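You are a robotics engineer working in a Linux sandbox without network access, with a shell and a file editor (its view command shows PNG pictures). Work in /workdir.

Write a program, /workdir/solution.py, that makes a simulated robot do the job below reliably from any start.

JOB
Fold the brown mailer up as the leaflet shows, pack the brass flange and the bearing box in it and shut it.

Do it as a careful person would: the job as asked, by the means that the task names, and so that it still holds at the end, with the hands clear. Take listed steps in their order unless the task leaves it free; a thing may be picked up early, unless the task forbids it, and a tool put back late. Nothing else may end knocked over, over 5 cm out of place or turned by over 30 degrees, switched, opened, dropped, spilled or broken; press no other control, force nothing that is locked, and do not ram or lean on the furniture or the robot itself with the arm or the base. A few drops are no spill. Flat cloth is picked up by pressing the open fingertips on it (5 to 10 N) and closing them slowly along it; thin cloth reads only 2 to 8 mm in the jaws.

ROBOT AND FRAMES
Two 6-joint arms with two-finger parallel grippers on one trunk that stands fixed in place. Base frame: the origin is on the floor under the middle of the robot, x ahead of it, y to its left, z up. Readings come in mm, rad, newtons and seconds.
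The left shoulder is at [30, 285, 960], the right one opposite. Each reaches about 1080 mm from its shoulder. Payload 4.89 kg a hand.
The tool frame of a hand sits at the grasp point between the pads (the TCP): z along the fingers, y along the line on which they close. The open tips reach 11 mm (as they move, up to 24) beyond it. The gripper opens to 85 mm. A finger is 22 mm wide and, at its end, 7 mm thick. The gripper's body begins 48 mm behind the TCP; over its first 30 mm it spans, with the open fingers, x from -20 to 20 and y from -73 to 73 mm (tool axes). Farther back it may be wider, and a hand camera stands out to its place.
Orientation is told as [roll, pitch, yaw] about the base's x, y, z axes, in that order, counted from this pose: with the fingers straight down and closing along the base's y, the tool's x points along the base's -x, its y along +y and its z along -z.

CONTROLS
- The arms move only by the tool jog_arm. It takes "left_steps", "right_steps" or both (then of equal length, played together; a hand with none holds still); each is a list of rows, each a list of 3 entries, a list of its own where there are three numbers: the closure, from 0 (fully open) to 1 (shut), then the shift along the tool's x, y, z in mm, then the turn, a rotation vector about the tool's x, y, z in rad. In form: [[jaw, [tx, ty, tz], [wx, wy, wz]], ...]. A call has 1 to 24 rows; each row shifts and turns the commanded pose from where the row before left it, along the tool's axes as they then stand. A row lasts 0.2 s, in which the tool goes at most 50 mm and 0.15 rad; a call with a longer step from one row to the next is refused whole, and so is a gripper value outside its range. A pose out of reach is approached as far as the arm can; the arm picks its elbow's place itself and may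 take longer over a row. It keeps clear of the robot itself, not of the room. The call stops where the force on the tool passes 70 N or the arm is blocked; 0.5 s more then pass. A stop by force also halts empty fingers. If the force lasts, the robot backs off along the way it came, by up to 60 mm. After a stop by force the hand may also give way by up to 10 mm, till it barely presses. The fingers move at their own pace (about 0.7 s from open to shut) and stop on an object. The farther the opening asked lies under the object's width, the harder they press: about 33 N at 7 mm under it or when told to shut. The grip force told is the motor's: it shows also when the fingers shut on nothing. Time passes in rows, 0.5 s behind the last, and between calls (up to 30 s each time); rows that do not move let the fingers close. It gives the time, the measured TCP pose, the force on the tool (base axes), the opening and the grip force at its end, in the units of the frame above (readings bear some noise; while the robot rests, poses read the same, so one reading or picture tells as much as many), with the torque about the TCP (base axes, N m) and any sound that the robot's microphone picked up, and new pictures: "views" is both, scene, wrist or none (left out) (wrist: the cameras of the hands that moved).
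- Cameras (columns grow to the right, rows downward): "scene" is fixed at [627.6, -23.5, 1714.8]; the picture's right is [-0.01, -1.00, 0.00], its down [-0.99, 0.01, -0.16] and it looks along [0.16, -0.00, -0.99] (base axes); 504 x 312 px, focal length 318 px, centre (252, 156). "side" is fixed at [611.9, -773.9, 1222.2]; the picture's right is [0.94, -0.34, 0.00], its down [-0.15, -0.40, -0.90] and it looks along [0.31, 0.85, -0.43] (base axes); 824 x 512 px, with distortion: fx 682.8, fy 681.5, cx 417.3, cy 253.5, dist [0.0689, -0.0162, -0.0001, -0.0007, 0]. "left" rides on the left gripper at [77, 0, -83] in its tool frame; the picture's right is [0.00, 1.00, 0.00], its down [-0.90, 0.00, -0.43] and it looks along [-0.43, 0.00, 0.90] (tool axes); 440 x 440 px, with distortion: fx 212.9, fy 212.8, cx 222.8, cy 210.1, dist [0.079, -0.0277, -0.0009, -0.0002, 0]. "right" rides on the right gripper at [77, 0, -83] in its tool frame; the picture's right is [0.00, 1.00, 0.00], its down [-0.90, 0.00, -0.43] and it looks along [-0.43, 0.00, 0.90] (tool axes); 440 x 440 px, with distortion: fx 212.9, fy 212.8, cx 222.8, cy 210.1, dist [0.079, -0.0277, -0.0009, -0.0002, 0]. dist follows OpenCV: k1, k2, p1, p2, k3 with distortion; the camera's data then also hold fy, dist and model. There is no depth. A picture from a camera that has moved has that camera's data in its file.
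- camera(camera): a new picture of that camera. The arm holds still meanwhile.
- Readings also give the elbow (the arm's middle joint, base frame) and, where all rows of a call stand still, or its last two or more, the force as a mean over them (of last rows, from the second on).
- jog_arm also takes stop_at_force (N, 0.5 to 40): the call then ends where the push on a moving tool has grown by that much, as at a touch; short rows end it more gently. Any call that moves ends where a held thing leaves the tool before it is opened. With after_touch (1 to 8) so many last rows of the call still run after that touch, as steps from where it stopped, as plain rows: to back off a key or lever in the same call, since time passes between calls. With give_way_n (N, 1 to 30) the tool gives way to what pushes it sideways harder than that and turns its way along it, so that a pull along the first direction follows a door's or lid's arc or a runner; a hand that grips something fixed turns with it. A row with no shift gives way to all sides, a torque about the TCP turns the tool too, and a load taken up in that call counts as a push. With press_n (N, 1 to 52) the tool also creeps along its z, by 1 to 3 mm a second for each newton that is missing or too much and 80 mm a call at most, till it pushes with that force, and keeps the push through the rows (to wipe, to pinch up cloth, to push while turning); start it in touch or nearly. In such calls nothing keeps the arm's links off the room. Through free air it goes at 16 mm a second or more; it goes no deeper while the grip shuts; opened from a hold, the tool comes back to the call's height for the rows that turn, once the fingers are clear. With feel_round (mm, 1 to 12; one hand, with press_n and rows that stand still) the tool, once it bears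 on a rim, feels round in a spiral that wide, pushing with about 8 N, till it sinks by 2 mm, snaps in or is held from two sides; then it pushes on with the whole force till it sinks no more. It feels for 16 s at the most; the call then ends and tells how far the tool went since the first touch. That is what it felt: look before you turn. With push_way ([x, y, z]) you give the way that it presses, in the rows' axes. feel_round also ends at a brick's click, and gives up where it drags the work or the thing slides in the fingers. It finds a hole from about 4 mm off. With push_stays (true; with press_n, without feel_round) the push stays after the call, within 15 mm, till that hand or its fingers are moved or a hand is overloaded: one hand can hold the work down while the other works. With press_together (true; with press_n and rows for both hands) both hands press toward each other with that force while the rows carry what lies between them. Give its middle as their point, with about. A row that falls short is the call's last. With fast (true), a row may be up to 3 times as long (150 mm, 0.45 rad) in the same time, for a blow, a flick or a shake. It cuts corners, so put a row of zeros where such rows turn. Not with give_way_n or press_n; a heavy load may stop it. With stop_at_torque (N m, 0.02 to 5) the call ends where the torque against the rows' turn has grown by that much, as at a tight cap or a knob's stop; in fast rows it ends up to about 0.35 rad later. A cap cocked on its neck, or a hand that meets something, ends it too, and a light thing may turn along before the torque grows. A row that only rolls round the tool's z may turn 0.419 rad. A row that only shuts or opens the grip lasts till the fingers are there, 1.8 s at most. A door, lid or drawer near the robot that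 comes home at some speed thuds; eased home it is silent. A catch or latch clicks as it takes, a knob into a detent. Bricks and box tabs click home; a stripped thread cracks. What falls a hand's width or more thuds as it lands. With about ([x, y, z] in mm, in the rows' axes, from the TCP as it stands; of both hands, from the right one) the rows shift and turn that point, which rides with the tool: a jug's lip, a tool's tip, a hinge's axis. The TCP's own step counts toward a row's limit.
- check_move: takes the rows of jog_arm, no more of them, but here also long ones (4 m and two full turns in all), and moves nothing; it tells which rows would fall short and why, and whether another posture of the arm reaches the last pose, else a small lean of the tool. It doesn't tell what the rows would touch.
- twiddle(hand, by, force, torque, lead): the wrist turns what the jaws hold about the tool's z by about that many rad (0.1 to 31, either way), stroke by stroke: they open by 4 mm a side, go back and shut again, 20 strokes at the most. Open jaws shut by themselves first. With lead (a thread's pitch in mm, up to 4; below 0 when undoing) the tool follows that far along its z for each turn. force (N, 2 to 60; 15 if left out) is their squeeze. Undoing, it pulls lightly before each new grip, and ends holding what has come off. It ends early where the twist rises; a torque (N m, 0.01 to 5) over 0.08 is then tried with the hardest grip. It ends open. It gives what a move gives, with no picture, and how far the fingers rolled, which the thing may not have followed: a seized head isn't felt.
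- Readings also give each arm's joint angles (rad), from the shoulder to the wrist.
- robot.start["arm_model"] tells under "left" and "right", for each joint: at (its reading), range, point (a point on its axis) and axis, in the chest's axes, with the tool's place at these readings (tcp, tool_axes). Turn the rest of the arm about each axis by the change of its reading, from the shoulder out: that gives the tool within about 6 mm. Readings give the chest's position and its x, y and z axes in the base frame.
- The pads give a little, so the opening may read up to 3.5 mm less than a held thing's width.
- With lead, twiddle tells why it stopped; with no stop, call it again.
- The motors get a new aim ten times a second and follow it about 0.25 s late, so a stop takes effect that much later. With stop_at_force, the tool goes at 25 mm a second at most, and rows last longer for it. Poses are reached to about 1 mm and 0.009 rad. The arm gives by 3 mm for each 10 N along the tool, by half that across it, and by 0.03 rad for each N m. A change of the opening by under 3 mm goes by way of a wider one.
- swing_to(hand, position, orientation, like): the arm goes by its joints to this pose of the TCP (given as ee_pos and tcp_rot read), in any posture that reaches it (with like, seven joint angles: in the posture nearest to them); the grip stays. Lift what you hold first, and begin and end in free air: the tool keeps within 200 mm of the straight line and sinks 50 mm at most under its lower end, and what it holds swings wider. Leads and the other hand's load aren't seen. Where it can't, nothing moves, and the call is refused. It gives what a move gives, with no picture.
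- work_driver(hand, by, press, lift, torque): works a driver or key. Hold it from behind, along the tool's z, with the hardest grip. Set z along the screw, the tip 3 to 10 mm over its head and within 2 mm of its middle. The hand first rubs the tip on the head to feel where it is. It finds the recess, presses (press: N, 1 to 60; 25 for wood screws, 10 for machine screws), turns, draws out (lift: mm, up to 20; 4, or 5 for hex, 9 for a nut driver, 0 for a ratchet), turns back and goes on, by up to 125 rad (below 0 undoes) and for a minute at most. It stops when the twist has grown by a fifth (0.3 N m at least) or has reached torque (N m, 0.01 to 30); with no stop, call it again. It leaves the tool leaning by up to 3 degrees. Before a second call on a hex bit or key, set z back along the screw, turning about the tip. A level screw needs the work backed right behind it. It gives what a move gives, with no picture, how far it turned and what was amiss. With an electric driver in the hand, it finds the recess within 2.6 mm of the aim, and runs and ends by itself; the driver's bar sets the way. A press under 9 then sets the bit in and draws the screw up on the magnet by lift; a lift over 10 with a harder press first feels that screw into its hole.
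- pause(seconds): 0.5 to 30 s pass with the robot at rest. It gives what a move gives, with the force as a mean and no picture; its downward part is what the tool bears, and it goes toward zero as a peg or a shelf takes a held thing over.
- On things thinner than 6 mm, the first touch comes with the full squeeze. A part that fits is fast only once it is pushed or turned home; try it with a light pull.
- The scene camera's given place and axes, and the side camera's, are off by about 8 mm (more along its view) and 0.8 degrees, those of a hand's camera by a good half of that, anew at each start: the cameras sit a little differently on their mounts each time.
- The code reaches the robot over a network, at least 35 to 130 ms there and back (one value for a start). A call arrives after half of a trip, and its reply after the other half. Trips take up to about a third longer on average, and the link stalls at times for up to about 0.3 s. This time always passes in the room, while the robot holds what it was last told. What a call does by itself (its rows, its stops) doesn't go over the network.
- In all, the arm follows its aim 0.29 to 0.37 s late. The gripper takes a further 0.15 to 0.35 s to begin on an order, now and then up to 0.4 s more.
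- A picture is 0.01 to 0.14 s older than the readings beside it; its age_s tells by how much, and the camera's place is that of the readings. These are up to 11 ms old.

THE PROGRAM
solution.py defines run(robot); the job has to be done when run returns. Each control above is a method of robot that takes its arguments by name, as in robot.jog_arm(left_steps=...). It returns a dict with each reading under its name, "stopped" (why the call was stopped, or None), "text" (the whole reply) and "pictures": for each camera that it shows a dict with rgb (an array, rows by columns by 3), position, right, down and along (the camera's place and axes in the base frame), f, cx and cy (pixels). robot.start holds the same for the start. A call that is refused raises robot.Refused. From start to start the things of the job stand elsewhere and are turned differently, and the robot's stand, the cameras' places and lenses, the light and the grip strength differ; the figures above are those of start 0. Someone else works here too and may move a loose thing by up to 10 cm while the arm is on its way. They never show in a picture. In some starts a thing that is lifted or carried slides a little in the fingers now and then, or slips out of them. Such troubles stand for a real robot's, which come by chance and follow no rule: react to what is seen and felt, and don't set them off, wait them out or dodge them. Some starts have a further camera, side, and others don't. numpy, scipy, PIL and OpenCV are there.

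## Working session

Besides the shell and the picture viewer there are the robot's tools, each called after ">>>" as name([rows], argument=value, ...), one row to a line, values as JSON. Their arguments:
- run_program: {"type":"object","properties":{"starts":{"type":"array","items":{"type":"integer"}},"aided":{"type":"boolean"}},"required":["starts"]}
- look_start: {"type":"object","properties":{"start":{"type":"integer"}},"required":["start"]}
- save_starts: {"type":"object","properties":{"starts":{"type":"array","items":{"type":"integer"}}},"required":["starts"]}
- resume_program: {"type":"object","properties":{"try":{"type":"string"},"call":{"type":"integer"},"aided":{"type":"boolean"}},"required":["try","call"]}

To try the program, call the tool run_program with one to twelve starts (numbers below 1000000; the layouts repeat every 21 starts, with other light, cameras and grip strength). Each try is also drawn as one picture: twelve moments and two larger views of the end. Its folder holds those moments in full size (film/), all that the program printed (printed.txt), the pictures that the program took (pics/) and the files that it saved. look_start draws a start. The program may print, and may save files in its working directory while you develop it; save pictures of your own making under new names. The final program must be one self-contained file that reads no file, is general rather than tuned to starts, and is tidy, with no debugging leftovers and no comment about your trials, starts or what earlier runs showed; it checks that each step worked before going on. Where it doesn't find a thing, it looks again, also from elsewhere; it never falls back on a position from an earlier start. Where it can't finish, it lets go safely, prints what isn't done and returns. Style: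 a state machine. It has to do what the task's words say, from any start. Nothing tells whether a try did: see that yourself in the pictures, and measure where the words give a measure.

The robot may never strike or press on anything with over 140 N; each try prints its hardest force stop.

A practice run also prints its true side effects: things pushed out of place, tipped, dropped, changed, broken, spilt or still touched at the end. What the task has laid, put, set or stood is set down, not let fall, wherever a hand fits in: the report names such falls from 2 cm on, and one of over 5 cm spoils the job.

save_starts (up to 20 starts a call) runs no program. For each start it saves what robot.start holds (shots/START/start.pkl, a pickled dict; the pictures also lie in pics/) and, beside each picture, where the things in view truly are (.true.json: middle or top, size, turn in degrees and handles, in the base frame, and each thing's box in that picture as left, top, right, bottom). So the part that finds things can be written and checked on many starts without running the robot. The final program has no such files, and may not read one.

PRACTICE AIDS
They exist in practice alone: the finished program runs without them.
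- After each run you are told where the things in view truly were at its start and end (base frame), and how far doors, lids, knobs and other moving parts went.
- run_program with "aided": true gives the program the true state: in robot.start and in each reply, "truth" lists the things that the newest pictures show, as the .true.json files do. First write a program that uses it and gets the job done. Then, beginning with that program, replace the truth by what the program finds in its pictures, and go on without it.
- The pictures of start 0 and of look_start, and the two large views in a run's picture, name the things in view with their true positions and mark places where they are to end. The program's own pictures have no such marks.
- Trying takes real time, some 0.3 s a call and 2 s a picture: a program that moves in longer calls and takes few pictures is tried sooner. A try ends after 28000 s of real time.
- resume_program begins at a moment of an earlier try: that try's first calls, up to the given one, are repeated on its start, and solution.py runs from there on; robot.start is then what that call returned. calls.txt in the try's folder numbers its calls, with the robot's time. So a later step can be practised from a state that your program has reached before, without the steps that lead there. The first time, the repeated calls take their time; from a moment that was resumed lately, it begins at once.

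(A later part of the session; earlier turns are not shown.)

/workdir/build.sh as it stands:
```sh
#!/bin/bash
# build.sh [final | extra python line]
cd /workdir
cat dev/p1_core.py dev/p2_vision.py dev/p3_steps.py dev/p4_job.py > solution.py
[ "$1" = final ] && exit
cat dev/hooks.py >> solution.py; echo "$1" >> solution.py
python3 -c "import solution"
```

>>> resume_program(try="055_start39", call=222, aided=true)

```text
start 39: the program ran to its end; ended at 843 s after 217 calls; force stops 0; side effects: none; picture: runs/059_start39/film.png
truly, at the start (base frame, mm): brown mailer middle [834.0, -82.0, 741.0], turned 50.0 degrees; brass flange middle [858.0, -298.0, 748.0], turned -90.0 degrees; brown mailer inside top [831.0, -80.0, 743.0], turned 50.0 degrees; bearing box middle [862.0, 354.0, 749.0], turned -136.0 degrees; brown mailer left inner wall middle [717.0, -223.0, 741.0], turned to 0.0 degrees (shut 90.0, open 0.0); brown mailer left wall top middle [738.0, -198.0, 741.0], turned to 0.0 degrees (shut 90.0, open 0.0); brown mailer left outer wall middle [759.0, -173.0, 741.0], turned to -0.0 degrees (shut 90.0, open 0.0); brown mailer left back ear middle [702.0, -113.0, 741.0], turned to 0.0 degrees (shut 90.0, open 0.0); brown mailer left front ear middle [828.0, -218.0, 741.0], turned to -0.0 degrees (shut 90.0, open 0.0); brown mailer left lid wing middle [644.0, -52.0, 741.0], turned to 0.0 degrees (shut 90.0, open 0.0); brown mailer back wall middle [770.0, -29.0, 741.0], turned to -0.0 degrees (shut 90.0, open 0.0); brown mailer front wall middle [898.0, -135.0, 741.0], turned to 0.0 degrees (shut 90.0, open 0.0); brown mailer lid middle [707.0, 23.0, 741.0], turned to -0.0 degrees (shut 90.0, open 0.0); brown mailer tuck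 flap middle [647.0, 73.0, 741.0], turned to -0.0 degrees (shut 90.0, open 0.0)
truly, at the end (base frame, mm): brown mailer middle [768.0, -29.0, 741.0], turned -90.0 degrees; brass flange middle [771.0, -56.0, 751.0], turned -99.0 degrees; brown mailer right front ear middle [738.0, -114.0, 770.0], turned to 89.5 degrees (shut 90.0, open 0.0); brown mailer right wall top middle [768.0, -114.0, 801.0], turned to 87.9 degrees (shut 90.0, open 0.0); brown mailer right outer wall middle [768.0, -117.0, 771.0], turned to 89.5 degrees (shut 90.0, open 0.0); brown mailer right inner wall middle [768.0, -110.0, 772.0], turned to 91.4 degrees (shut 90.0, open 0.0); brown mailer right lid wing middle [769.0, -104.0, 777.0], turned to 95.5 degrees (shut 90.0, open 0.0); brown mailer left front ear middle [738.0, 56.0, 770.0], turned to 89.5 degrees (shut 90.0, open 0.0); brown mailer left wall top middle [768.0, 57.0, 801.0], turned to 89.6 degrees (shut 90.0, open 0.0); brown mailer front wall middle [714.0, -29.0, 771.0], turned to 89.0 degrees (shut 90.0, open 0.0); brown mailer tuck flap middle [717.0, -29.0, 770.0], turned to 88.4 degrees (shut 90.0, open 0.0); brown mailer left outer wall middle [768.0, 60.0, 771.0], turned to 89.5 degrees (shut 90.0, open 0.0); brown mailer left inner wall middle [768.0, 53.0, 772.0], turned to 89.7 degrees (shut 90.0, open 0.0); brown mailer left lid wing middle [769.0, 47.0, 777.0], turned to 92.9 degrees (shut 90.0, open 0.0); brown mailer lid middle [769.0, -29.0, 798.0], turned to 91.2 degrees (shut 90.0, open 0.0); brown mailer left back ear middle [798.0, 56.0, 769.0], turned to 89.5 degrees (shut 90.0, open 0.0)
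truly, parts that move: brown mailer left inner wall turns from 90 (shut) to 0 (open) degrees: 0 at the start, 0 to 109.6 on the way, 89.7 at the end; brown mailer left wall top turns from 90 (shut) to 0 (open) degrees: 0 at the start, 0 to 96 on the way, 89.6 at the end; brown mailer left outer wall turns from 90 (shut) to 0 (open) degrees: -0 at the start, -0 to 90.4 on the way, 89.5 at the end; brown mailer left back ear turns from 90 (shut) to 0 (open) degrees: 0 at the start, 0 to 89.9 on the way, 89.5 at the end; brown mailer left front ear turns from 90 (shut) to 0 (open) degrees: -0 at the start, -0 to 89.9 on the way, 89.5 at the end; brown mailer left lid wing turns from 90 (shut) to 0 (open) degrees: 0 at the start, -0.9 to 164 on the way, 92.9 at the end; brown mailer back wall turns from 90 (shut) to 0 (open) degrees: -0 at the start, -0 to 91.3 on the way, 91.3 at the end; brown mailer front wall turns from 90 (shut) to 0 (open) degrees: 0 at the start, 0 to 89 on the way, 89 at the end
The mailer is folded, packed and shut.
```

```bash
cd /workdir && cat runs/059_start39/log.txt | cut -c1-200; tail -22 runs/059_start39/loud.txt
```

```text
sides c223
  look c228 t=460 [12.7 -0.4] -90.0 q=0.95 err=[ 0.7 -0.4] 0.0 outer+=90/90 top+=90/70 inner+=90/108 | ear-+=90
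    245 heard: click, click
  look c256 t=508 [13.7 -1.5] -90.2 q=0.94 err=[-0.3  0.5] -0.2 outer+=89/90 | ear-+=89
sides c256
    279 heard: click, click
  look c290 t=566 [15.2 -1.2] -90.3 q=0.94 err=[ 0.2 -0.2] -0.3 outer-=89/90 | ear--=89 ear-+=89
sides c290
move_in c290
  look c303 t=590 [ 59.2 -30.5] -90.4 q=0.92 err=[ 0.2 -0.5] -0.4  | ear--=90 ear-+=90
move_in c303
pack c303
  item bearing left None 
  item bearing scene [865.3 355.5] err=[3.3 1.5] -1
  item bearing left [864.6 355.2] err=[2.6 1.2] -1
  item bearing left [864.  354.2] err=[2.  0.2] 0
  look c329 t=632 [ 59.3 -30.5] -90.2 q=0.94 err=[ 0.3 -0.5] -0.2 lid=-0/0 wing+=-1/0 wing-=-0/0 | ear--=90 ear+-=89 ear-+=90
pack c329
  item bearing left [744.8 -20.5] err=[ 4.8 -1.5] 0
  look c341 t=653 [ 59.  -29.6] -90.4 q=0.94 err=[0.  0.4] -0.4 lid=0/0 wing+=-2/0 wing-=-0/0 | ear--=90 ear+-=89 ear-+=90
pack c341
  item bearing left [744.5   7.4] err=[ 4.5 -0.6] -1
  item brass f left None 
  item brass f scene [ 945.  -311.5] err=[ 2.  -1.5] -44
  item brass f right [ 943.6 -308.7] err=[0.6 1.3] 28
  item brass f right [ 941.2 -309.7] err=[-1.8  0.3] 8
  look c367 t=695 [ 59.  -29.9] -90.3 q=0.95 err=[0.  0.1] -0.3 lid=0/0 wing+=-1/0 wing-=-1/0 | ear--=90 ear+-=89 ear-+=90
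pack c367
  item bearing left [744.5   6.6] err=[ 4.5 -1.4] -1
  item brass f left [746.5 -54.4] err=[2.5 2.6] 8
wings c367
   STOP 381 stopped in row 4 (left hand): the held thing left the tool; the commanded pose is now the 
  look c391 t=750 [ 59.6 -29.8] -90.1 q=0.94 err=[0.6 0.2] -0.1 lid=-2/-2 wing+=97/96 wing-=94/93 | ear--=90 ear+-=89 ear-+=90
lid c391
   STOP 412 stopped in row 3 (right hand): the held thing left the tool; the commanded pose is now the
    pause 418 [-0.  -0.1 -0. ] [0.  1.4 5.7]
  look c428 t=823 [ 50.  -28.3] -90.2 q=0.98 err=[-1.  -0.3] -0.2 lid=92/91 tuck=90/1 | wall+=85 ear--=90 ear+-=90 ear-+=90
push_in c428
  look c439 t=843 [ 88.4 -28.7] -90.1 q=0.97 err=[0.4 0.3] -0.1 lid=95/91 tuck=90/1 | wall+=85 ear--=90 ear+-=90 ear-+=90
push_in c439
414 jog_a r p=[698.1 -29.8 842.9] g=34.9 F=[-2.9 -0.8  4.1]
415 jog_a r p=[685.3 -28.9 852.1] g=50.6 F=[1.4 1.2 2.1]
416 jog_a r p=[679.  -30.1 829.2] g=49.5 F=[-0.8 -0.3  1.7]
417 jog_a r p=[679.6 -29.5 818.7] g=50.5 F=[-0.2  1.   5.6]
418 pause r p=[679.6 -29.6 818.7] g=50.5 F=[0.  1.4 5.7]
419 jog_a r p=[679.4 -30.4 831.5] g=49.7 F=[-0.4 -0.6 -0.7]
420 jog_a r p=[680.4 -30.7 931.5] g=49.7 F=[-0.2 -0.1  0.4]
421 swing r p=[ 519.8 -330.7  959.9] g=49.7 F=[-0.3 -0.8  0.5]
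422 jog_a l p=[868.8 122.9 868. ] g=0.0 F=[-0.2  0.1 -0.1]
423 swing l p=[519.8 330.  959.8] g=0.0 F=[ 0.1 -0.3  0.9]
424 swing l p=[ 641.4  111.5 1072.9] g=0.0 F=[-0.9 -0.3 -0.9]
425 swing r p=[ 641.9 -171.2 1073.6] g=49.7 F=[0.5 0.3 0.4]
428 jog_a l p=[519.4 330.7 959.1] g=0.0 F=[-0.6  0.6  0.1] | r p=[ 520.9 -328.   959.9] g=0.2 F=[0.  0.4 0. ]
429 jog_a r p=[ 520.7 -327.9  959.9] g=60.4 F=[ 0.1  0.1 -0.1]
430 swing r p=[627.9 -28.3 898.3] g=60.4 F=[-0.7  0.9  0.7]
431 jog_a r p=[642.1 -27.6 776.6] g=60.4 F=[-0.1  0.1  0.1]
432 jog_a r p=[692.7 -28.2 777.4] g=60.8 F=[-1.6 -0.3 -0.1]
433 jog_a r p=[658.8 -29.7 897.3] g=60.4 F=[0.  0.3 0.3]
434 swing r p=[ 519.6 -330.1  960.2] g=60.4 F=[0.1 0.8 0. ]
435 swing l p=[ 667.1  113.  1073.2] g=0.0 F=[-0.6 -0.3  0.1]
436 swing r p=[ 667.6 -168.8 1072.9] g=60.4 F=[-0.4  0.3 -0.6]
439 jog_a l p=[519.9 331.4 960.5] g=0.0 F=[ 1.3 -0.1  0.3] | r p=[ 520.5 -328.6  959.9] g=0.0 F=[ 0.7  0.6 -0.3]
```

View /workdir/runs/059_start39/film.png

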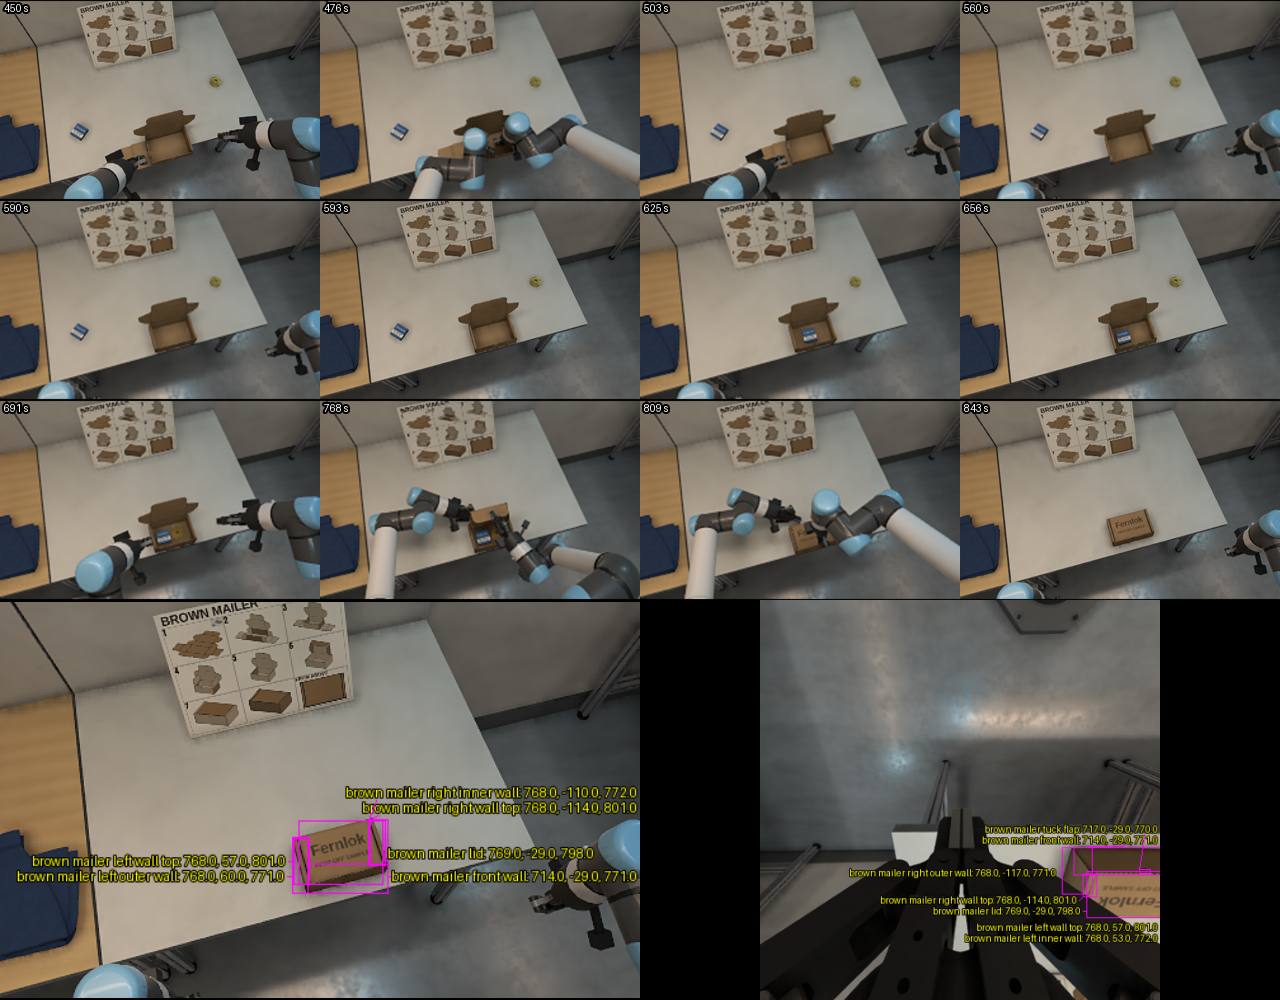

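```bash
cd /workdir && ./build.sh final && python3 -c "import solution" && cp solution.py dev/final_060.py && python3 -m pyflakes solution.py 2>&1 | head; wc -l solution.py
```

```text
python3.13: No module named pyflakes
1415 solution.py
```

>>> run_program(starts=[41,42,43,44,45,46,47,48,49,50,51])

```text
start 41: the program ran to its end; ended at 823 s after 424 calls; force stops 0; side effects: none; picture: runs/060_start41/film.png
truly, at the start (base frame, mm): brown mailer middle [717.0, 81.0, 741.0], turned -76.0 degrees; brass flange middle [809.0, -246.0, 748.0], turned -154.0 degrees; brown mailer inside top [721.0, 82.0, 743.0], turned -76.0 degrees; bearing box middle [732.0, 361.0, 749.0], turned -176.0 degrees; brown mailer left inner wall middle [672.0, 259.0, 741.0], turned to 0.0 degrees (shut 90.0, open 0.0); brown mailer left wall top middle [680.0, 228.0, 741.0], turned to 0.0 degrees (shut 90.0, open 0.0); brown mailer left outer wall middle [688.0, 196.0, 741.0], turned to -0.0 degrees (shut 90.0, open 0.0); brown mailer left front ear middle [611.0, 166.0, 741.0], turned to -0.0 degrees (shut 90.0, open 0.0); brown mailer left back ear middle [770.0, 207.0, 741.0], turned to 0.0 degrees (shut 90.0, open 0.0); brown mailer right front ear middle [664.0, -44.0, 741.0], turned to -0.0 degrees (shut 90.0, open 0.0); brown mailer front wall middle [636.0, 61.0, 741.0], turned to 0.0 degrees (shut 90.0, open 0.0); brown mailer left lid wing middle [854.0, 218.0, 741.0], turned to 0.0 degrees (shut 90.0, open 0.0); brown mailer right inner wall middle [762.0, -96.0, 741.0], turned to 0.0 degrees (shut 90.0, open 0.0); brown mailer right wall top middle [754.0, -65.0, 741.0], turned to 0.0 degrees (shut 90.0, open 0.0); brown mailer back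 wall middle [798.0, 102.0, 741.0], turned to -0.0 degrees (shut 90.0, open 0.0); brown mailer right outer wall middle [746.0, -33.0, 741.0], turned to -0.0 degrees (shut 90.0, open 0.0)
truly, at the end (base frame, mm): brown mailer middle [667.0, -28.0, 741.0], turned -90.0 degrees; brass flange middle [667.0, -56.0, 751.0], turned -167.0 degrees; brown mailer inside top [671.0, -28.0, 743.0], turned -90.0 degrees; bearing box middle [663.0, 10.0, 752.0], turned -179.0 degrees; brown mailer right wall top middle [667.0, -113.0, 800.0], turned to 93.2 degrees (shut 90.0, open 0.0); brown mailer right front ear middle [636.0, -113.0, 770.0], turned to 89.5 degrees (shut 90.0, open 0.0); brown mailer right outer wall middle [667.0, -116.0, 771.0], turned to 89.5 degrees (shut 90.0, open 0.0); brown mailer right inner wall middle [667.0, -109.0, 771.0], turned to 86.1 degrees (shut 90.0, open 0.0); brown mailer right lid wing middle [668.0, -103.0, 777.0], turned to 94.3 degrees (shut 90.0, open 0.0); brown mailer right back ear middle [697.0, -113.0, 769.0], turned to 89.5 degrees (shut 90.0, open 0.0); brown mailer left wall top middle [667.0, 57.0, 801.0], turned to 90.1 degrees (shut 90.0, open 0.0); brown mailer left front ear middle [636.0, 57.0, 770.0], turned to 89.5 degrees (shut 90.0, open 0.0); brown mailer left outer wall middle [667.0, 61.0, 771.0], turned to 89.5 degrees (shut 90.0, open 0.0); brown mailer left inner wall middle [667.0, 53.0, 772.0], turned to 89.2 degrees (shut 90.0, open 0.0); brown mailer left lid wing middle [668.0, 48.0, 777.0], turned to 93.0 degrees (shut 90.0, open 0.0); brown mailer front wall middle [613.0, -28.0, 771.0], turned to 89.0 degrees (shut 90.0, open 0.0)
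truly, parts that move: brown mailer left inner wall turns from 90 (shut) to 0 (open) degrees: 0 at the start, 0 to 109.4 on the way, 89.2 at the end; brown mailer left wall top turns from 90 (shut) to 0 (open) degrees: 0 at the start, 0 to 98.5 on the way, 90.1 at the end; brown mailer left outer wall turns from 90 (shut) to 0 (open) degrees: -0 at the start, -2 to 90.4 on the way, 89.5 at the end; brown mailer left front ear turns from 90 (shut) to 0 (open) degrees: -0 at the start, -27.9 to 143.7 on the way, 89.5 at the end; brown mailer left back ear turns from 90 (shut) to 0 (open) degrees: 0 at the start, -27.8 to 140.4 on the way, 89.5 at the end; brown mailer right front ear turns from 90 (shut) to 0 (open) degrees: -0 at the start, -27.9 to 147.5 on the way, 89.5 at the end; brown mailer front wall turns from 90 (shut) to 0 (open) degrees: 0 at the start, -0.1 to 146.9 on the way, 89 at the end; brown mailer left lid wing turns from 90 (shut) to 0 (open) degrees: 0 at the start, 0 to 165.1 on the way, 93 at the end
The mailer is folded, packed and shut.

start 42: the program ran to its end; ended at 815 s after 442 calls; force stops 0; side effects: none; picture: runs/060_start42/film.png
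truly, at the start (base frame, mm): brown mailer middle [730.0, -39.0, 741.0], turned -104.0 degrees; brass flange middle [863.0, -244.0, 748.0], turned -62.0 degrees; brown mailer inside top [734.0, -40.0, 743.0], turned -104.0 degrees; bearing box middle [905.0, 182.0, 749.0], turned 33.0 degrees; brown mailer right inner wall middle [687.0, -217.0, 741.0], turned to 0.0 degrees (shut 90.0, open 0.0); brown mailer right wall top middle [694.0, -186.0, 741.0], turned to 0.0 degrees (shut 90.0, open 0.0); brown mailer right front ear middle [625.0, -126.0, 741.0], turned to -0.0 degrees (shut 90.0, open 0.0); brown mailer right outer wall middle [702.0, -154.0, 741.0], turned to -0.0 degrees (shut 90.0, open 0.0); brown mailer right back ear middle [784.0, -164.0, 741.0], turned to 0.0 degrees (shut 90.0, open 0.0); brown mailer left front ear middle [675.0, 86.0, 741.0], turned to -0.0 degrees (shut 90.0, open 0.0); brown mailer front wall middle [649.0, -20.0, 741.0], turned to -0.0 degrees (shut 90.0, open 0.0); brown mailer left inner wall middle [773.0, 139.0, 741.0], turned to 0.0 degrees (shut 90.0, open 0.0); brown mailer left wall top middle [765.0, 108.0, 741.0], turned to 0.0 degrees (shut 90.0, open 0.0); brown mailer back wall middle [811.0, -59.0, 741.0], turned to -0.0 degrees (shut 90.0, open 0.0); brown mailer right lid wing middle [868.0, -174.0, 741.0], turned to 0.0 degrees (shut 90.0, open 0.0); brown mailer left outer wall middle [757.0, 76.0, 741.0], turned to -0.0 degrees (shut 90.0, open 0.0)
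truly, at the end (base frame, mm): brown mailer middle [718.0, -27.0, 741.0], turned -91.0 degrees; brass flange middle [713.0, -56.0, 751.0], turned -69.0 degrees; brown mailer inside top [722.0, -27.0, 743.0], turned -91.0 degrees; bearing box middle [714.0, 10.0, 752.0], turned 1.0 degrees; brown mailer right front ear middle [686.0, -112.0, 770.0], turned to 89.5 degrees (shut 90.0, open 0.0); brown mailer right wall top middle [717.0, -113.0, 801.0], turned to 86.5 degrees (shut 90.0, open 0.0); brown mailer right outer wall middle [717.0, -116.0, 771.0], turned to 89.5 degrees (shut 90.0, open 0.0); brown mailer right inner wall middle [717.0, -109.0, 772.0], turned to 92.8 degrees (shut 90.0, open 0.0); brown mailer right lid wing middle [718.0, -103.0, 777.0], turned to 92.7 degrees (shut 90.0, open 0.0); brown mailer right back ear middle [746.0, -113.0, 769.0], turned to 89.5 degrees (shut 90.0, open 0.0); brown mailer left front ear middle [688.0, 58.0, 770.0], turned to 89.5 degrees (shut 90.0, open 0.0); brown mailer left wall top middle [719.0, 58.0, 800.0], turned to 90.6 degrees (shut 90.0, open 0.0); brown mailer left outer wall middle [719.0, 61.0, 771.0], turned to 89.5 degrees (shut 90.0, open 0.0); brown mailer front wall middle [663.0, -27.0, 771.0], turned to 89.1 degrees (shut 90.0, open 0.0); brown mailer tuck flap middle [666.0, -27.0, 770.0], turned to 88.4 degrees (shut 90.0, open 0.0); brown mailer left inner wall middle [718.0, 54.0, 771.0], turned to 88.7 degrees (shut 90.0, open 0.0)
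truly, parts that move: brown mailer right inner wall turns from 90 (shut) to 0 (open) degrees: 0 at the start, 0 to 109.4 on the way, 92.8 at the end; brown mailer right wall top turns from 90 (shut) to 0 (open) degrees: 0 at the start, 0 to 92.6 on the way, 86.5 at the end; brown mailer right front ear turns from 90 (shut) to 0 (open) degrees: -0 at the start, -27.9 to 143.2 on the way, 89.5 at the end; brown mailer right outer wall turns from 90 (shut) to 0 (open) degrees: -0 at the start, -2 to 90.4 on the way, 89.5 at the end; brown mailer right back ear turns from 90 (shut) to 0 (open) degrees: 0 at the start, -26.4 to 140.6 on the way, 89.5 at the end; brown mailer left front ear turns from 90 (shut) to 0 (open) degrees: -0 at the start, -27.9 to 145.1 on the way, 89.5 at the end; brown mailer front wall turns from 90 (shut) to 0 (open) degrees: -0 at the start, -0.1 to 147 on the way, 89.1 at the end; brown mailer left inner wall turns from 90 (shut) to 0 (open) degrees: 0 at the start, 0 to 109.1 on the way, 88.7 at the end
The mailer is folded, packed and shut.

start 43: the program ran to its end; ended at 806 s after 440 calls; force stops 0; side effects: none; picture: runs/060_start43/film.png
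truly, at the start (base frame, mm): brown mailer middle [859.0, 125.0, 741.0], turned 65.0 degrees; brass flange middle [821.0, -270.0, 748.0], turned 134.0 degrees; brown mailer inside top [855.0, 127.0, 743.0], turned 65.0 degrees; bearing box middle [704.0, 364.0, 749.0], turned 174.0 degrees; brown mailer tuck flap middle [638.0, 229.0, 741.0], turned to -0.0 degrees (shut 90.0, open 0.0); brown mailer right lid wing middle [751.0, 285.0, 741.0], turned to 0.0 degrees (shut 90.0, open 0.0); brown mailer lid middle [709.0, 196.0, 741.0], turned to -0.0 degrees (shut 90.0, open 0.0); brown mailer right back ear middle [831.0, 258.0, 741.0], turned to 0.0 degrees (shut 90.0, open 0.0); brown mailer back wall middle [783.0, 161.0, 741.0], turned to -0.0 degrees (shut 90.0, open 0.0); brown mailer left lid wing middle [666.0, 107.0, 741.0], turned to 0.0 degrees (shut 90.0, open 0.0); brown mailer left inner wall middle [780.0, -41.0, 741.0], turned to 0.0 degrees (shut 90.0, open 0.0); brown mailer right outer wall middle [909.0, 231.0, 741.0], turned to -0.0 degrees (shut 90.0, open 0.0); brown mailer right wall top middle [923.0, 261.0, 741.0], turned to 0.0 degrees (shut 90.0, open 0.0); brown mailer left wall top middle [794.0, -12.0, 741.0], turned to 0.0 degrees (shut 90.0, open 0.0); brown mailer left back ear middle [738.0, 62.0, 741.0], turned to 0.0 degrees (shut 90.0, open 0.0); brown mailer right inner wall middle [937.0, 290.0, 741.0], turned to 0.0 degrees (shut 90.0, open 0.0)
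truly, at the end (base frame, mm): brown mailer middle [669.0, -30.0, 741.0], turned -90.0 degrees; brass flange middle [665.0, -59.0, 751.0], turned 121.0 degrees; brown mailer inside top [673.0, -30.0, 743.0], turned -90.0 degrees; bearing box middle [668.0, 7.0, 752.0], turned -179.0 degrees; brown mailer right wall top middle [669.0, -115.0, 801.0], turned to 89.0 degrees (shut 90.0, open 0.0); brown mailer right front ear middle [638.0, -115.0, 770.0], turned to 89.5 degrees (shut 90.0, open 0.0); brown mailer right outer wall middle [668.0, -118.0, 771.0], turned to 89.5 degrees (shut 90.0, open 0.0); brown mailer right inner wall middle [669.0, -111.0, 772.0], turned to 90.3 degrees (shut 90.0, open 0.0); brown mailer right lid wing middle [669.0, -106.0, 777.0], turned to 91.4 degrees (shut 90.0, open 0.0); brown mailer right back ear middle [698.0, -115.0, 769.0], turned to 89.5 degrees (shut 90.0, open 0.0); brown mailer left wall top middle [669.0, 55.0, 800.0], turned to 91.3 degrees (shut 90.0, open 0.0); brown mailer left front ear middle [638.0, 55.0, 770.0], turned to 89.5 degrees (shut 90.0, open 0.0); brown mailer left outer wall middle [669.0, 59.0, 771.0], turned to 89.5 degrees (shut 90.0, open 0.0); brown mailer left inner wall middle [669.0, 51.0, 771.0], turned to 88.0 degrees (shut 90.0, open 0.0); brown mailer front wall middle [614.0, -30.0, 771.0], turned to 89.1 degrees (shut 90.0, open 0.0); brown mailer tuck flap middle [617.0, -30.0, 770.0], turned to 88.4 degrees (shut 90.0, open 0.0)
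truly, parts that move: brown mailer tuck flap turns from 90 (shut) to 0 (open) degrees: -0 at the start, -0 to 118.2 on the way, 88.4 at the end; brown mailer right lid wing turns from 90 (shut) to 0 (open) degrees: 0 at the start, 0 to 164.5 on the way, 91.4 at the end; brown mailer lid turns from 90 (shut) to 0 (open) degrees: -0 at the start, -2.7 to 91.2 on the way, 91.2 at the end; brown mailer right back ear turns from 90 (shut) to 0 (open) degrees: 0 at the start, -27.9 to 141.6 on the way, 89.5 at the end; brown mailer back wall turns from 90 (shut) to 0 (open) degrees: -0 at the start, -0.1 to 148.4 on the way, 91.3 at the end; brown mailer left lid wing turns from 90 (shut) to 0 (open) degrees: 0 at the start, 0 to 165.2 on the way, 93.2 at the end; brown mailer left inner wall turns from 90 (shut) to 0 (open) degrees: 0 at the start, 0 to 109.1 on the way, 88 at the end; brown mailer right outer wall turns from 90 (shut) to 0 (open) degrees: -0 at the start, -0 to 90.4 on the way, 89.5 at the end
pack: the bearing box is not in the jaws
The mailer is folded, packed and shut.

start 44: the program ran to its end; ended at 798 s after 434 calls; force stops 0; side effects: none; picture: runs/060_start44/film.png
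truly, at the start (base frame, mm): brown mailer middle [798.0, 190.0, 741.0], turned -136.0 degrees; brass flange middle [757.0, -156.0, 748.0], turned -103.0 degrees; brown mailer inside top [800.0, 187.0, 743.0], turned -136.0 degrees; bearing box middle [715.0, 408.0, 749.0], turned -126.0 degrees; brown mailer right inner wall middle [666.0, 63.0, 741.0], turned to 0.0 degrees (shut 90.0, open 0.0); brown mailer right wall top middle [689.0, 85.0, 741.0], turned to 0.0 degrees (shut 90.0, open 0.0); brown mailer front wall middle [740.0, 250.0, 741.0], turned to 0.0 degrees (shut 90.0, open 0.0); brown mailer right outer wall middle [713.0, 108.0, 741.0], turned to -0.0 degrees (shut 90.0, open 0.0); brown mailer left front ear middle [819.0, 324.0, 741.0], turned to -0.0 degrees (shut 90.0, open 0.0); brown mailer right back ear middle [777.0, 55.0, 741.0], turned to 0.0 degrees (shut 90.0, open 0.0); brown mailer right front ear middle [662.0, 174.0, 741.0], turned to -0.0 degrees (shut 90.0, open 0.0); brown mailer right lid wing middle [842.0, 2.0, 741.0], turned to 0.0 degrees (shut 90.0, open 0.0); brown mailer left outer wall middle [883.0, 272.0, 741.0], turned to -0.0 degrees (shut 90.0, open 0.0)
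truly, at the end (base frame, mm): brown mailer middle [718.0, -29.0, 741.0], turned -88.0 degrees; brass flange middle [717.0, -56.0, 751.0], turned -115.0 degrees; brown mailer inside top [722.0, -28.0, 743.0], turned -88.0 degrees; bearing box middle [716.0, 8.0, 752.0], turned -87.0 degrees; brown mailer right front ear middle [690.0, -115.0, 770.0], turned to 89.5 degrees (shut 90.0, open 0.0); brown mailer right wall top middle [720.0, -114.0, 801.0], turned to 89.7 degrees (shut 90.0, open 0.0); brown mailer right outer wall middle [720.0, -117.0, 771.0], turned to 89.5 degrees (shut 90.0, open 0.0); brown mailer right inner wall middle [720.0, -110.0, 772.0], turned to 89.6 degrees (shut 90.0, open 0.0); brown mailer right lid wing middle [721.0, -103.0, 777.0], turned to 96.9 degrees (shut 90.0, open 0.0); brown mailer right back ear middle [750.0, -113.0, 769.0], turned to 89.5 degrees (shut 90.0, open 0.0); brown mailer left wall top middle [715.0, 57.0, 800.0], turned to 90.9 degrees (shut 90.0, open 0.0); brown mailer left front ear middle [685.0, 56.0, 770.0], turned to 89.5 degrees (shut 90.0, open 0.0); brown mailer front wall middle [663.0, -30.0, 771.0], turned to 89.1 degrees (shut 90.0, open 0.0); brown mailer tuck flap middle [666.0, -30.0, 770.0], turned to 88.4 degrees (shut 90.0, open 0.0); brown mailer left outer wall middle [715.0, 60.0, 771.0], turned to 89.5 degrees (shut 90.0, open 0.0); brown mailer left inner wall middle [715.0, 53.0, 771.0], turned to 88.4 degrees (shut 90.0, open 0.0)
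truly, parts that move: brown mailer right inner wall turns from 90 (shut) to 0 (open) degrees: 0 at the start, 0 to 109.1 on the way, 89.6 at the end; brown mailer right wall top turns from 90 (shut) to 0 (open) degrees: 0 at the start, 0 to 95.1 on the way, 89.7 at the end; brown mailer front wall turns from 90 (shut) to 0 (open) degrees: 0 at the start, 0 to 151 on the way, 89.1 at the end; brown mailer right outer wall turns from 90 (shut) to 0 (open) degrees: -0 at the start, -2 to 90.4 on the way, 89.5 at the end; brown mailer left front ear turns from 90 (shut) to 0 (open) degrees: -0 at the start, -44.8 to 146.1 on the way, 89.5 at the end; brown mailer right back ear turns from 90 (shut) to 0 (open) degrees: 0 at the start, -26.3 to 142.3 on the way, 89.5 at the end; brown mailer right front ear turns from 90 (shut) to 0 (open) degrees: -0 at the start, -44.8 to 145.4 on the way, 89.5 at the end; brown mailer right lid wing turns from 90 (shut) to 0 (open) degrees: 0 at the start, -1.4 to 164.1 on the way, 96.9 at the end
The mailer is folded, packed and shut.

start 45: the program ran to its end; ended at 787 s after 419 calls; force stops 0; side effects: none; picture: runs/060_start45/film.png
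truly, at the start (base frame, mm): brown mailer middle [769.0, 23.0, 741.0], turned -137.0 degrees; brass flange middle [695.0, -189.0, 748.0], turned -120.0 degrees; brown mailer inside top [772.0, 20.0, 743.0], turned -137.0 degrees; bearing box middle [772.0, 443.0, 749.0], turned 63.0 degrees; brown mailer right inner wall middle [636.0, -103.0, 741.0], turned to 0.0 degrees (shut 90.0, open 0.0); brown mailer right wall top middle [660.0, -80.0, 741.0], turned to 0.0 degrees (shut 90.0, open 0.0); brown mailer front wall middle [712.0, 84.0, 741.0], turned to 0.0 degrees (shut 90.0, open 0.0); brown mailer left front ear middle [792.0, 158.0, 741.0], turned to -0.0 degrees (shut 90.0, open 0.0); brown mailer right outer wall middle [684.0, -58.0, 741.0], turned to -0.0 degrees (shut 90.0, open 0.0); brown mailer right front ear middle [634.0, 8.0, 741.0], turned to -0.0 degrees (shut 90.0, open 0.0); brown mailer right back ear middle [747.0, -111.0, 741.0], turned to 0.0 degrees (shut 90.0, open 0.0); brown mailer left outer wall middle [855.0, 104.0, 741.0], turned to -0.0 degrees (shut 90.0, open 0.0); brown mailer right lid wing middle [812.0, -165.0, 741.0], turned to 0.0 degrees (shut 90.0, open 0.0); brown mailer left wall top middle [879.0, 127.0, 741.0], turned to 0.0 degrees (shut 90.0, open 0.0); brown mailer left inner wall middle [902.0, 149.0, 741.0], turned to 0.0 degrees (shut 90.0, open 0.0)
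truly, at the end (base frame, mm): brown mailer middle [668.0, -28.0, 741.0], turned -90.0 degrees; brass flange middle [666.0, -52.0, 751.0], turned -130.0 degrees; brown mailer inside top [672.0, -28.0, 743.0], turned -90.0 degrees; bearing box middle [667.0, 9.0, 752.0], turned 91.0 degrees; brown mailer right wall top middle [668.0, -113.0, 801.0], turned to 88.5 degrees (shut 90.0, open 0.0); brown mailer right front ear middle [638.0, -114.0, 770.0], turned to 89.5 degrees (shut 90.0, open 0.0); brown mailer right outer wall middle [668.0, -117.0, 771.0], turned to 89.5 degrees (shut 90.0, open 0.0); brown mailer right inner wall middle [668.0, -110.0, 772.0], turned to 90.8 degrees (shut 90.0, open 0.0); brown mailer right lid wing middle [669.0, -103.0, 777.0], turned to 94.7 degrees (shut 90.0, open 0.0); brown mailer right back ear middle [698.0, -113.0, 769.0], turned to 89.5 degrees (shut 90.0, open 0.0); brown mailer left wall top middle [667.0, 57.0, 801.0], turned to 88.5 degrees (shut 90.0, open 0.0); brown mailer left front ear middle [637.0, 57.0, 770.0], turned to 89.5 degrees (shut 90.0, open 0.0); brown mailer left outer wall middle [667.0, 60.0, 771.0], turned to 89.5 degrees (shut 90.0, open 0.0); brown mailer left inner wall middle [667.0, 53.0, 772.0], turned to 90.8 degrees (shut 90.0, open 0.0); brown mailer left lid wing middle [668.0, 48.0, 777.0], turned to 91.7 degrees (shut 90.0, open 0.0); brown mailer front wall middle [613.0, -29.0, 771.0], turned to 89.0 degrees (shut 90.0, open 0.0)
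truly, parts that move: brown mailer right inner wall turns from 90 (shut) to 0 (open) degrees: 0 at the start, 0 to 110.1 on the way, 90.8 at the end; brown mailer right wall top turns from 90 (shut) to 0 (open) degrees: 0 at the start, 0 to 91.6 on the way, 88.5 at the end; brown mailer front wall turns from 90 (shut) to 0 (open) degrees: 0 at the start, 0 to 147.8 on the way, 89 at the end; brown mailer left front ear turns from 90 (shut) to 0 (open) degrees: -0 at the start, -31.3 to 141.5 on the way, 89.5 at the end; brown mailer right outer wall turns from 90 (shut) to 0 (open) degrees: -0 at the start, -2 to 90.4 on the way, 89.5 at the end; brown mailer right front ear turns from 90 (shut) to 0 (open) degrees: -0 at the start, -31.3 to 144.9 on the way, 89.5 at the end; brown mailer right back ear turns from 90 (shut) to 0 (open) degrees: 0 at the start, -26.9 to 140.9 on the way, 89.5 at the end; brown mailer left outer wall turns from 90 (shut) to 0 (open) degrees: -0 at the start, -0 to 90.4 on the way, 89.5 at the end
The mailer is folded, packed and shut.

start 46: the program ran to its end; ended at 757 s after 412 calls; force stops 0; side effects: none; picture: runs/060_start46/film.png
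truly, at the start (base frame, mm): brown mailer middle [765.0, 133.0, 741.0], turned -66.0 degrees; brass flange middle [682.0, -108.0, 748.0], turned 53.0 degrees; brown mailer inside top [768.0, 134.0, 743.0], turned -66.0 degrees; bearing box middle [802.0, 460.0, 749.0], turned -98.0 degrees; brown mailer left front ear middle [645.0, 198.0, 741.0], turned to -0.0 degrees (shut 90.0, open 0.0); brown mailer left inner wall middle [690.0, 300.0, 741.0], turned to 0.0 degrees (shut 90.0, open 0.0); brown mailer left wall top middle [703.0, 270.0, 741.0], turned to 0.0 degrees (shut 90.0, open 0.0); brown mailer left outer wall middle [717.0, 240.0, 741.0], turned to -0.0 degrees (shut 90.0, open 0.0); brown mailer right front ear middle [734.0, 0.0, 741.0], turned to -0.0 degrees (shut 90.0, open 0.0); brown mailer front wall middle [689.0, 99.0, 741.0], turned to 0.0 degrees (shut 90.0, open 0.0); brown mailer left back ear middle [795.0, 265.0, 741.0], turned to 0.0 degrees (shut 90.0, open 0.0); brown mailer right wall top middle [826.0, -5.0, 741.0], turned to 0.0 degrees (shut 90.0, open 0.0); brown mailer right outer wall middle [813.0, 25.0, 741.0], turned to -0.0 degrees (shut 90.0, open 0.0); brown mailer right inner wall middle [840.0, -35.0, 741.0], turned to 0.0 degrees (shut 90.0, open 0.0); brown mailer back wall middle [841.0, 167.0, 741.0], turned to -0.0 degrees (shut 90.0, open 0.0); brown mailer left lid wing middle [876.0, 290.0, 741.0], turned to 0.0 degrees (shut 90.0, open 0.0)
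truly, at the end (base frame, mm): brown mailer middle [667.0, -30.0, 741.0], turned -89.0 degrees; brass flange middle [667.0, -57.0, 751.0], turned 41.0 degrees; brown mailer inside top [671.0, -30.0, 743.0], turned -89.0 degrees; bearing box middle [664.0, 9.0, 752.0], turned -88.0 degrees; brown mailer right wall top middle [669.0, -115.0, 801.0], turned to 90.2 degrees (shut 90.0, open 0.0); brown mailer right front ear middle [638.0, -116.0, 770.0], turned to 89.5 degrees (shut 90.0, open 0.0); brown mailer right outer wall middle [669.0, -119.0, 771.0], turned to 89.5 degrees (shut 90.0, open 0.0); brown mailer right inner wall middle [669.0, -111.0, 771.0], turned to 89.1 degrees (shut 90.0, open 0.0); brown mailer right lid wing middle [669.0, -106.0, 777.0], turned to 92.0 degrees (shut 90.0, open 0.0); brown mailer right back ear middle [698.0, -115.0, 769.0], turned to 89.5 degrees (shut 90.0, open 0.0); brown mailer left wall top middle [666.0, 55.0, 801.0], turned to 89.4 degrees (shut 90.0, open 0.0); brown mailer left front ear middle [635.0, 55.0, 770.0], turned to 89.5 degrees (shut 90.0, open 0.0); brown mailer left outer wall middle [666.0, 58.0, 771.0], turned to 89.5 degrees (shut 90.0, open 0.0); brown mailer left inner wall middle [666.0, 51.0, 772.0], turned to 89.9 degrees (shut 90.0, open 0.0); brown mailer left lid wing middle [667.0, 46.0, 777.0], turned to 91.9 degrees (shut 90.0, open 0.0); brown mailer front wall middle [613.0, -31.0, 771.0], turned to 89.1 degrees (shut 90.0, open 0.0)
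truly, parts that move: brown mailer left front ear turns from 90 (shut) to 0 (open) degrees: -0 at the start, -41.6 to 143.8 on the way, 89.5 at the end; brown mailer left inner wall turns from 90 (shut) to 0 (open) degrees: 0 at the start, 0 to 109.6 on the way, 89.9 at the end; brown mailer left wall top turns from 90 (shut) to 0 (open) degrees: 0 at the start, 0 to 97.8 on the way, 89.4 at the end; brown mailer left outer wall turns from 90 (shut) to 0 (open) degrees: -0 at the start, -2 to 90.4 on the way, 89.5 at the end; brown mailer right front ear turns from 90 (shut) to 0 (open) degrees: -0 at the start, -41.6 to 144.6 on the way, 89.5 at the end; brown mailer front wall turns from 90 (shut) to 0 (open) degrees: 0 at the start, -0.1 to 150.2 on the way, 89.1 at the end; brown mailer left back ear turns from 90 (shut) to 0 (open) degrees: 0 at the start, -28 to 142 on the way, 89.5 at the end; brown mailer right wall top turns from 90 (shut) to 0 (open) degrees: 0 at the start, 0 to 96.7 on the way, 90.2 at the end
The mailer is folded, packed and shut.

start 47: the program ran to its end; ended at 797 s after 419 calls; force stops 0; side effects: none; picture: runs/060_start47/film.png
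truly, at the start (base frame, mm): brown mailer middle [775.0, 68.0, 741.0], turned -70.0 degrees; brass flange middle [688.0, -144.0, 748.0], turned -18.0 degrees; brown mailer inside top [779.0, 69.0, 743.0], turned -70.0 degrees; bearing box middle [691.0, 465.0, 749.0], turned 62.0 degrees; brown mailer right front ear middle [735.0, -62.0, 741.0], turned to -0.0 degrees (shut 90.0, open 0.0); brown mailer front wall middle [697.0, 40.0, 741.0], turned to 0.0 degrees (shut 90.0, open 0.0); brown mailer left inner wall middle [713.0, 240.0, 741.0], turned to 0.0 degrees (shut 90.0, open 0.0); brown mailer right wall top middle [826.0, -74.0, 741.0], turned to 0.0 degrees (shut 90.0, open 0.0); brown mailer right inner wall middle [837.0, -104.0, 741.0], turned to 0.0 degrees (shut 90.0, open 0.0); brown mailer right outer wall middle [815.0, -43.0, 741.0], turned to -0.0 degrees (shut 90.0, open 0.0); brown mailer left wall top middle [724.0, 210.0, 741.0], turned to 0.0 degrees (shut 90.0, open 0.0); brown mailer left outer wall middle [735.0, 179.0, 741.0], turned to -0.0 degrees (shut 90.0, open 0.0); brown mailer left back ear middle [815.0, 198.0, 741.0], turned to 0.0 degrees (shut 90.0, open 0.0); brown mailer left front ear middle [661.0, 142.0, 741.0], turned to -0.0 degrees (shut 90.0, open 0.0); brown mailer right back ear middle [889.0, -6.0, 741.0], turned to 0.0 degrees (shut 90.0, open 0.0); brown mailer left lid wing middle [898.0, 217.0, 741.0], turned to 0.0 degrees (shut 90.0, open 0.0)
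truly, at the end (base frame, mm): brown mailer middle [667.0, -26.0, 741.0], turned -90.0 degrees; brass flange middle [669.0, -55.0, 751.0], turned -31.0 degrees; brown mailer inside top [671.0, -26.0, 743.0], turned -90.0 degrees; bearing box middle [665.0, 11.0, 752.0], turned 91.0 degrees; brown mailer right wall top middle [667.0, -112.0, 801.0], turned to 88.6 degrees (shut 90.0, open 0.0); brown mailer right front ear middle [636.0, -112.0, 770.0], turned to 89.5 degrees (shut 90.0, open 0.0); brown mailer right outer wall middle [667.0, -115.0, 771.0], turned to 89.5 degrees (shut 90.0, open 0.0); brown mailer right inner wall middle [667.0, -108.0, 772.0], turned to 90.7 degrees (shut 90.0, open 0.0); brown mailer right lid wing middle [668.0, -102.0, 777.0], turned to 92.6 degrees (shut 90.0, open 0.0); brown mailer right back ear middle [697.0, -111.0, 769.0], turned to 89.5 degrees (shut 90.0, open 0.0); brown mailer left wall top middle [666.0, 59.0, 801.0], turned to 88.4 degrees (shut 90.0, open 0.0); brown mailer left front ear middle [635.0, 59.0, 770.0], turned to 89.5 degrees (shut 90.0, open 0.0); brown mailer left outer wall middle [666.0, 62.0, 771.0], turned to 89.5 degrees (shut 90.0, open 0.0); brown mailer left inner wall middle [666.0, 55.0, 772.0], turned to 90.9 degrees (shut 90.0, open 0.0); brown mailer left lid wing middle [667.0, 50.0, 777.0], turned to 91.9 degrees (shut 90.0, open 0.0); brown mailer front wall middle [612.0, -27.0, 771.0], turned to 89.1 degrees (shut 90.0, open 0.0)
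truly, parts that move: brown mailer right front ear turns from 90 (shut) to 0 (open) degrees: -0 at the start, -27.9 to 142 on the way, 89.5 at the end; brown mailer front wall turns from 90 (shut) to 0 (open) degrees: 0 at the start, 0 to 146.8 on the way, 89.1 at the end; brown mailer left inner wall turns from 90 (shut) to 0 (open) degrees: 0 at the start, 0 to 109.9 on the way, 90.9 at the end; brown mailer right wall top turns from 90 (shut) to 0 (open) degrees: 0 at the start, -0.1 to 95.8 on the way, 88.6 at the end; brown mailer right inner wall turns from 90 (shut) to 0 (open) degrees: 0 at the start, 0 to 109.1 on the way, 90.7 at the end; brown mailer right outer wall turns from 90 (shut) to 0 (open) degrees: -0 at the start, -0.1 to 90.4 on the way, 89.5 at the end; brown mailer left wall top turns from 90 (shut) to 0 (open) degrees: 0 at the start, 0 to 96.2 on the way, 88.4 at the end; brown mailer left outer wall turns from 90 (shut) to 0 (open) degrees: -0 at the start, -1.9 to 90.3 on the way, 89.5 at the end
The mailer is folded, packed and shut.

start 48: the program ran to its end; ended at 862 s after 468 calls; force stops 0; side effects: none; picture: runs/060_start48/film.png
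truly, at the start (base frame, mm): brown mailer middle [795.0, 222.0, 741.0], turned -78.0 degrees; brass flange middle [864.0, -78.0, 748.0], turned -151.0 degrees; brown mailer inside top [799.0, 222.0, 743.0], turned -78.0 degrees; bearing box middle [879.0, 477.0, 749.0], turned 123.0 degrees; brown mailer right front ear middle [737.0, 98.0, 741.0], turned to -0.0 degrees (shut 90.0, open 0.0); brown mailer left front ear middle [692.0, 311.0, 741.0], turned to -0.0 degrees (shut 90.0, open 0.0); brown mailer front wall middle [714.0, 204.0, 741.0], turned to 0.0 degrees (shut 90.0, open 0.0); brown mailer right inner wall middle [833.0, 42.0, 741.0], turned to 0.0 degrees (shut 90.0, open 0.0); brown mailer right wall top middle [826.0, 74.0, 741.0], turned to 0.0 degrees (shut 90.0, open 0.0); brown mailer right outer wall middle [820.0, 106.0, 741.0], turned to -0.0 degrees (shut 90.0, open 0.0); brown mailer left inner wall middle [757.0, 401.0, 741.0], turned to 0.0 degrees (shut 90.0, open 0.0); brown mailer left wall top middle [763.0, 369.0, 741.0], turned to 0.0 degrees (shut 90.0, open 0.0); brown mailer left outer wall middle [770.0, 337.0, 741.0], turned to -0.0 degrees (shut 90.0, open 0.0)
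truly, at the end (base frame, mm): brown mailer middle [667.0, -27.0, 741.0], turned -89.0 degrees; brass flange middle [664.0, -55.0, 751.0], turned -166.0 degrees; brown mailer inside top [671.0, -27.0, 743.0], turned -89.0 degrees; bearing box middle [664.0, 11.0, 752.0], turned 92.0 degrees; brown mailer right wall top middle [667.0, -112.0, 800.0], turned to 91.0 degrees (shut 90.0, open 0.0); brown mailer right front ear middle [637.0, -113.0, 770.0], turned to 89.5 degrees (shut 90.0, open 0.0); brown mailer right outer wall middle [668.0, -116.0, 771.0], turned to 89.5 degrees (shut 90.0, open 0.0); brown mailer right inner wall middle [667.0, -108.0, 771.0], turned to 88.3 degrees (shut 90.0, open 0.0); brown mailer right lid wing middle [668.0, -104.0, 777.0], turned to 90.9 degrees (shut 90.0, open 0.0); brown mailer right back ear middle [697.0, -112.0, 769.0], turned to 89.5 degrees (shut 90.0, open 0.0); brown mailer left wall top middle [666.0, 58.0, 800.0], turned to 90.9 degrees (shut 90.0, open 0.0); brown mailer left front ear middle [635.0, 58.0, 770.0], turned to 89.5 degrees (shut 90.0, open 0.0); brown mailer left outer wall middle [666.0, 61.0, 771.0], turned to 89.5 degrees (shut 90.0, open 0.0); brown mailer left inner wall middle [666.0, 54.0, 771.0], turned to 88.4 degrees (shut 90.0, open 0.0); brown mailer left lid wing middle [667.0, 50.0, 777.0], turned to 91.0 degrees (shut 90.0, open 0.0); brown mailer front wall middle [612.0, -28.0, 771.0], turned to 89.1 degrees (shut 90.0, open 0.0)
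truly, parts that move: brown mailer right front ear turns from 90 (shut) to 0 (open) degrees: -0 at the start, -39.2 to 146 on the way, 89.5 at the end; brown mailer left front ear turns from 90 (shut) to 0 (open) degrees: -0 at the start, -39.2 to 144.8 on the way, 89.5 at the end; brown mailer front wall turns from 90 (shut) to 0 (open) degrees: 0 at the start, -0.1 to 149.6 on the way, 89.1 at the end; brown mailer right inner wall turns from 90 (shut) to 0 (open) degrees: 0 at the start, 0 to 109.4 on the way, 88.3 at the end; brown mailer right wall top turns from 90 (shut) to 0 (open) degrees: 0 at the start, -0.1 to 97.7 on the way, 91 at the end; brown mailer right outer wall turns from 90 (shut) to 0 (open) degrees: -0 at the start, -0 to 90.4 on the way, 89.5 at the end; brown mailer left inner wall turns from 90 (shut) to 0 (open) degrees: 0 at the start, 0 to 109.1 on the way, 88.4 at the end; brown mailer left wall top turns from 90 (shut) to 0 (open) degrees: 0 at the start, 0 to 98.3 on the way, 90.9 at the end
clear_table: the bearing box is not in the jaws
The mailer is folded, packed and shut.

start 49: the program ran to its end; ended at 768 s after 383 calls; force stops 0; side effects: none; picture: runs/060_start49/film.png
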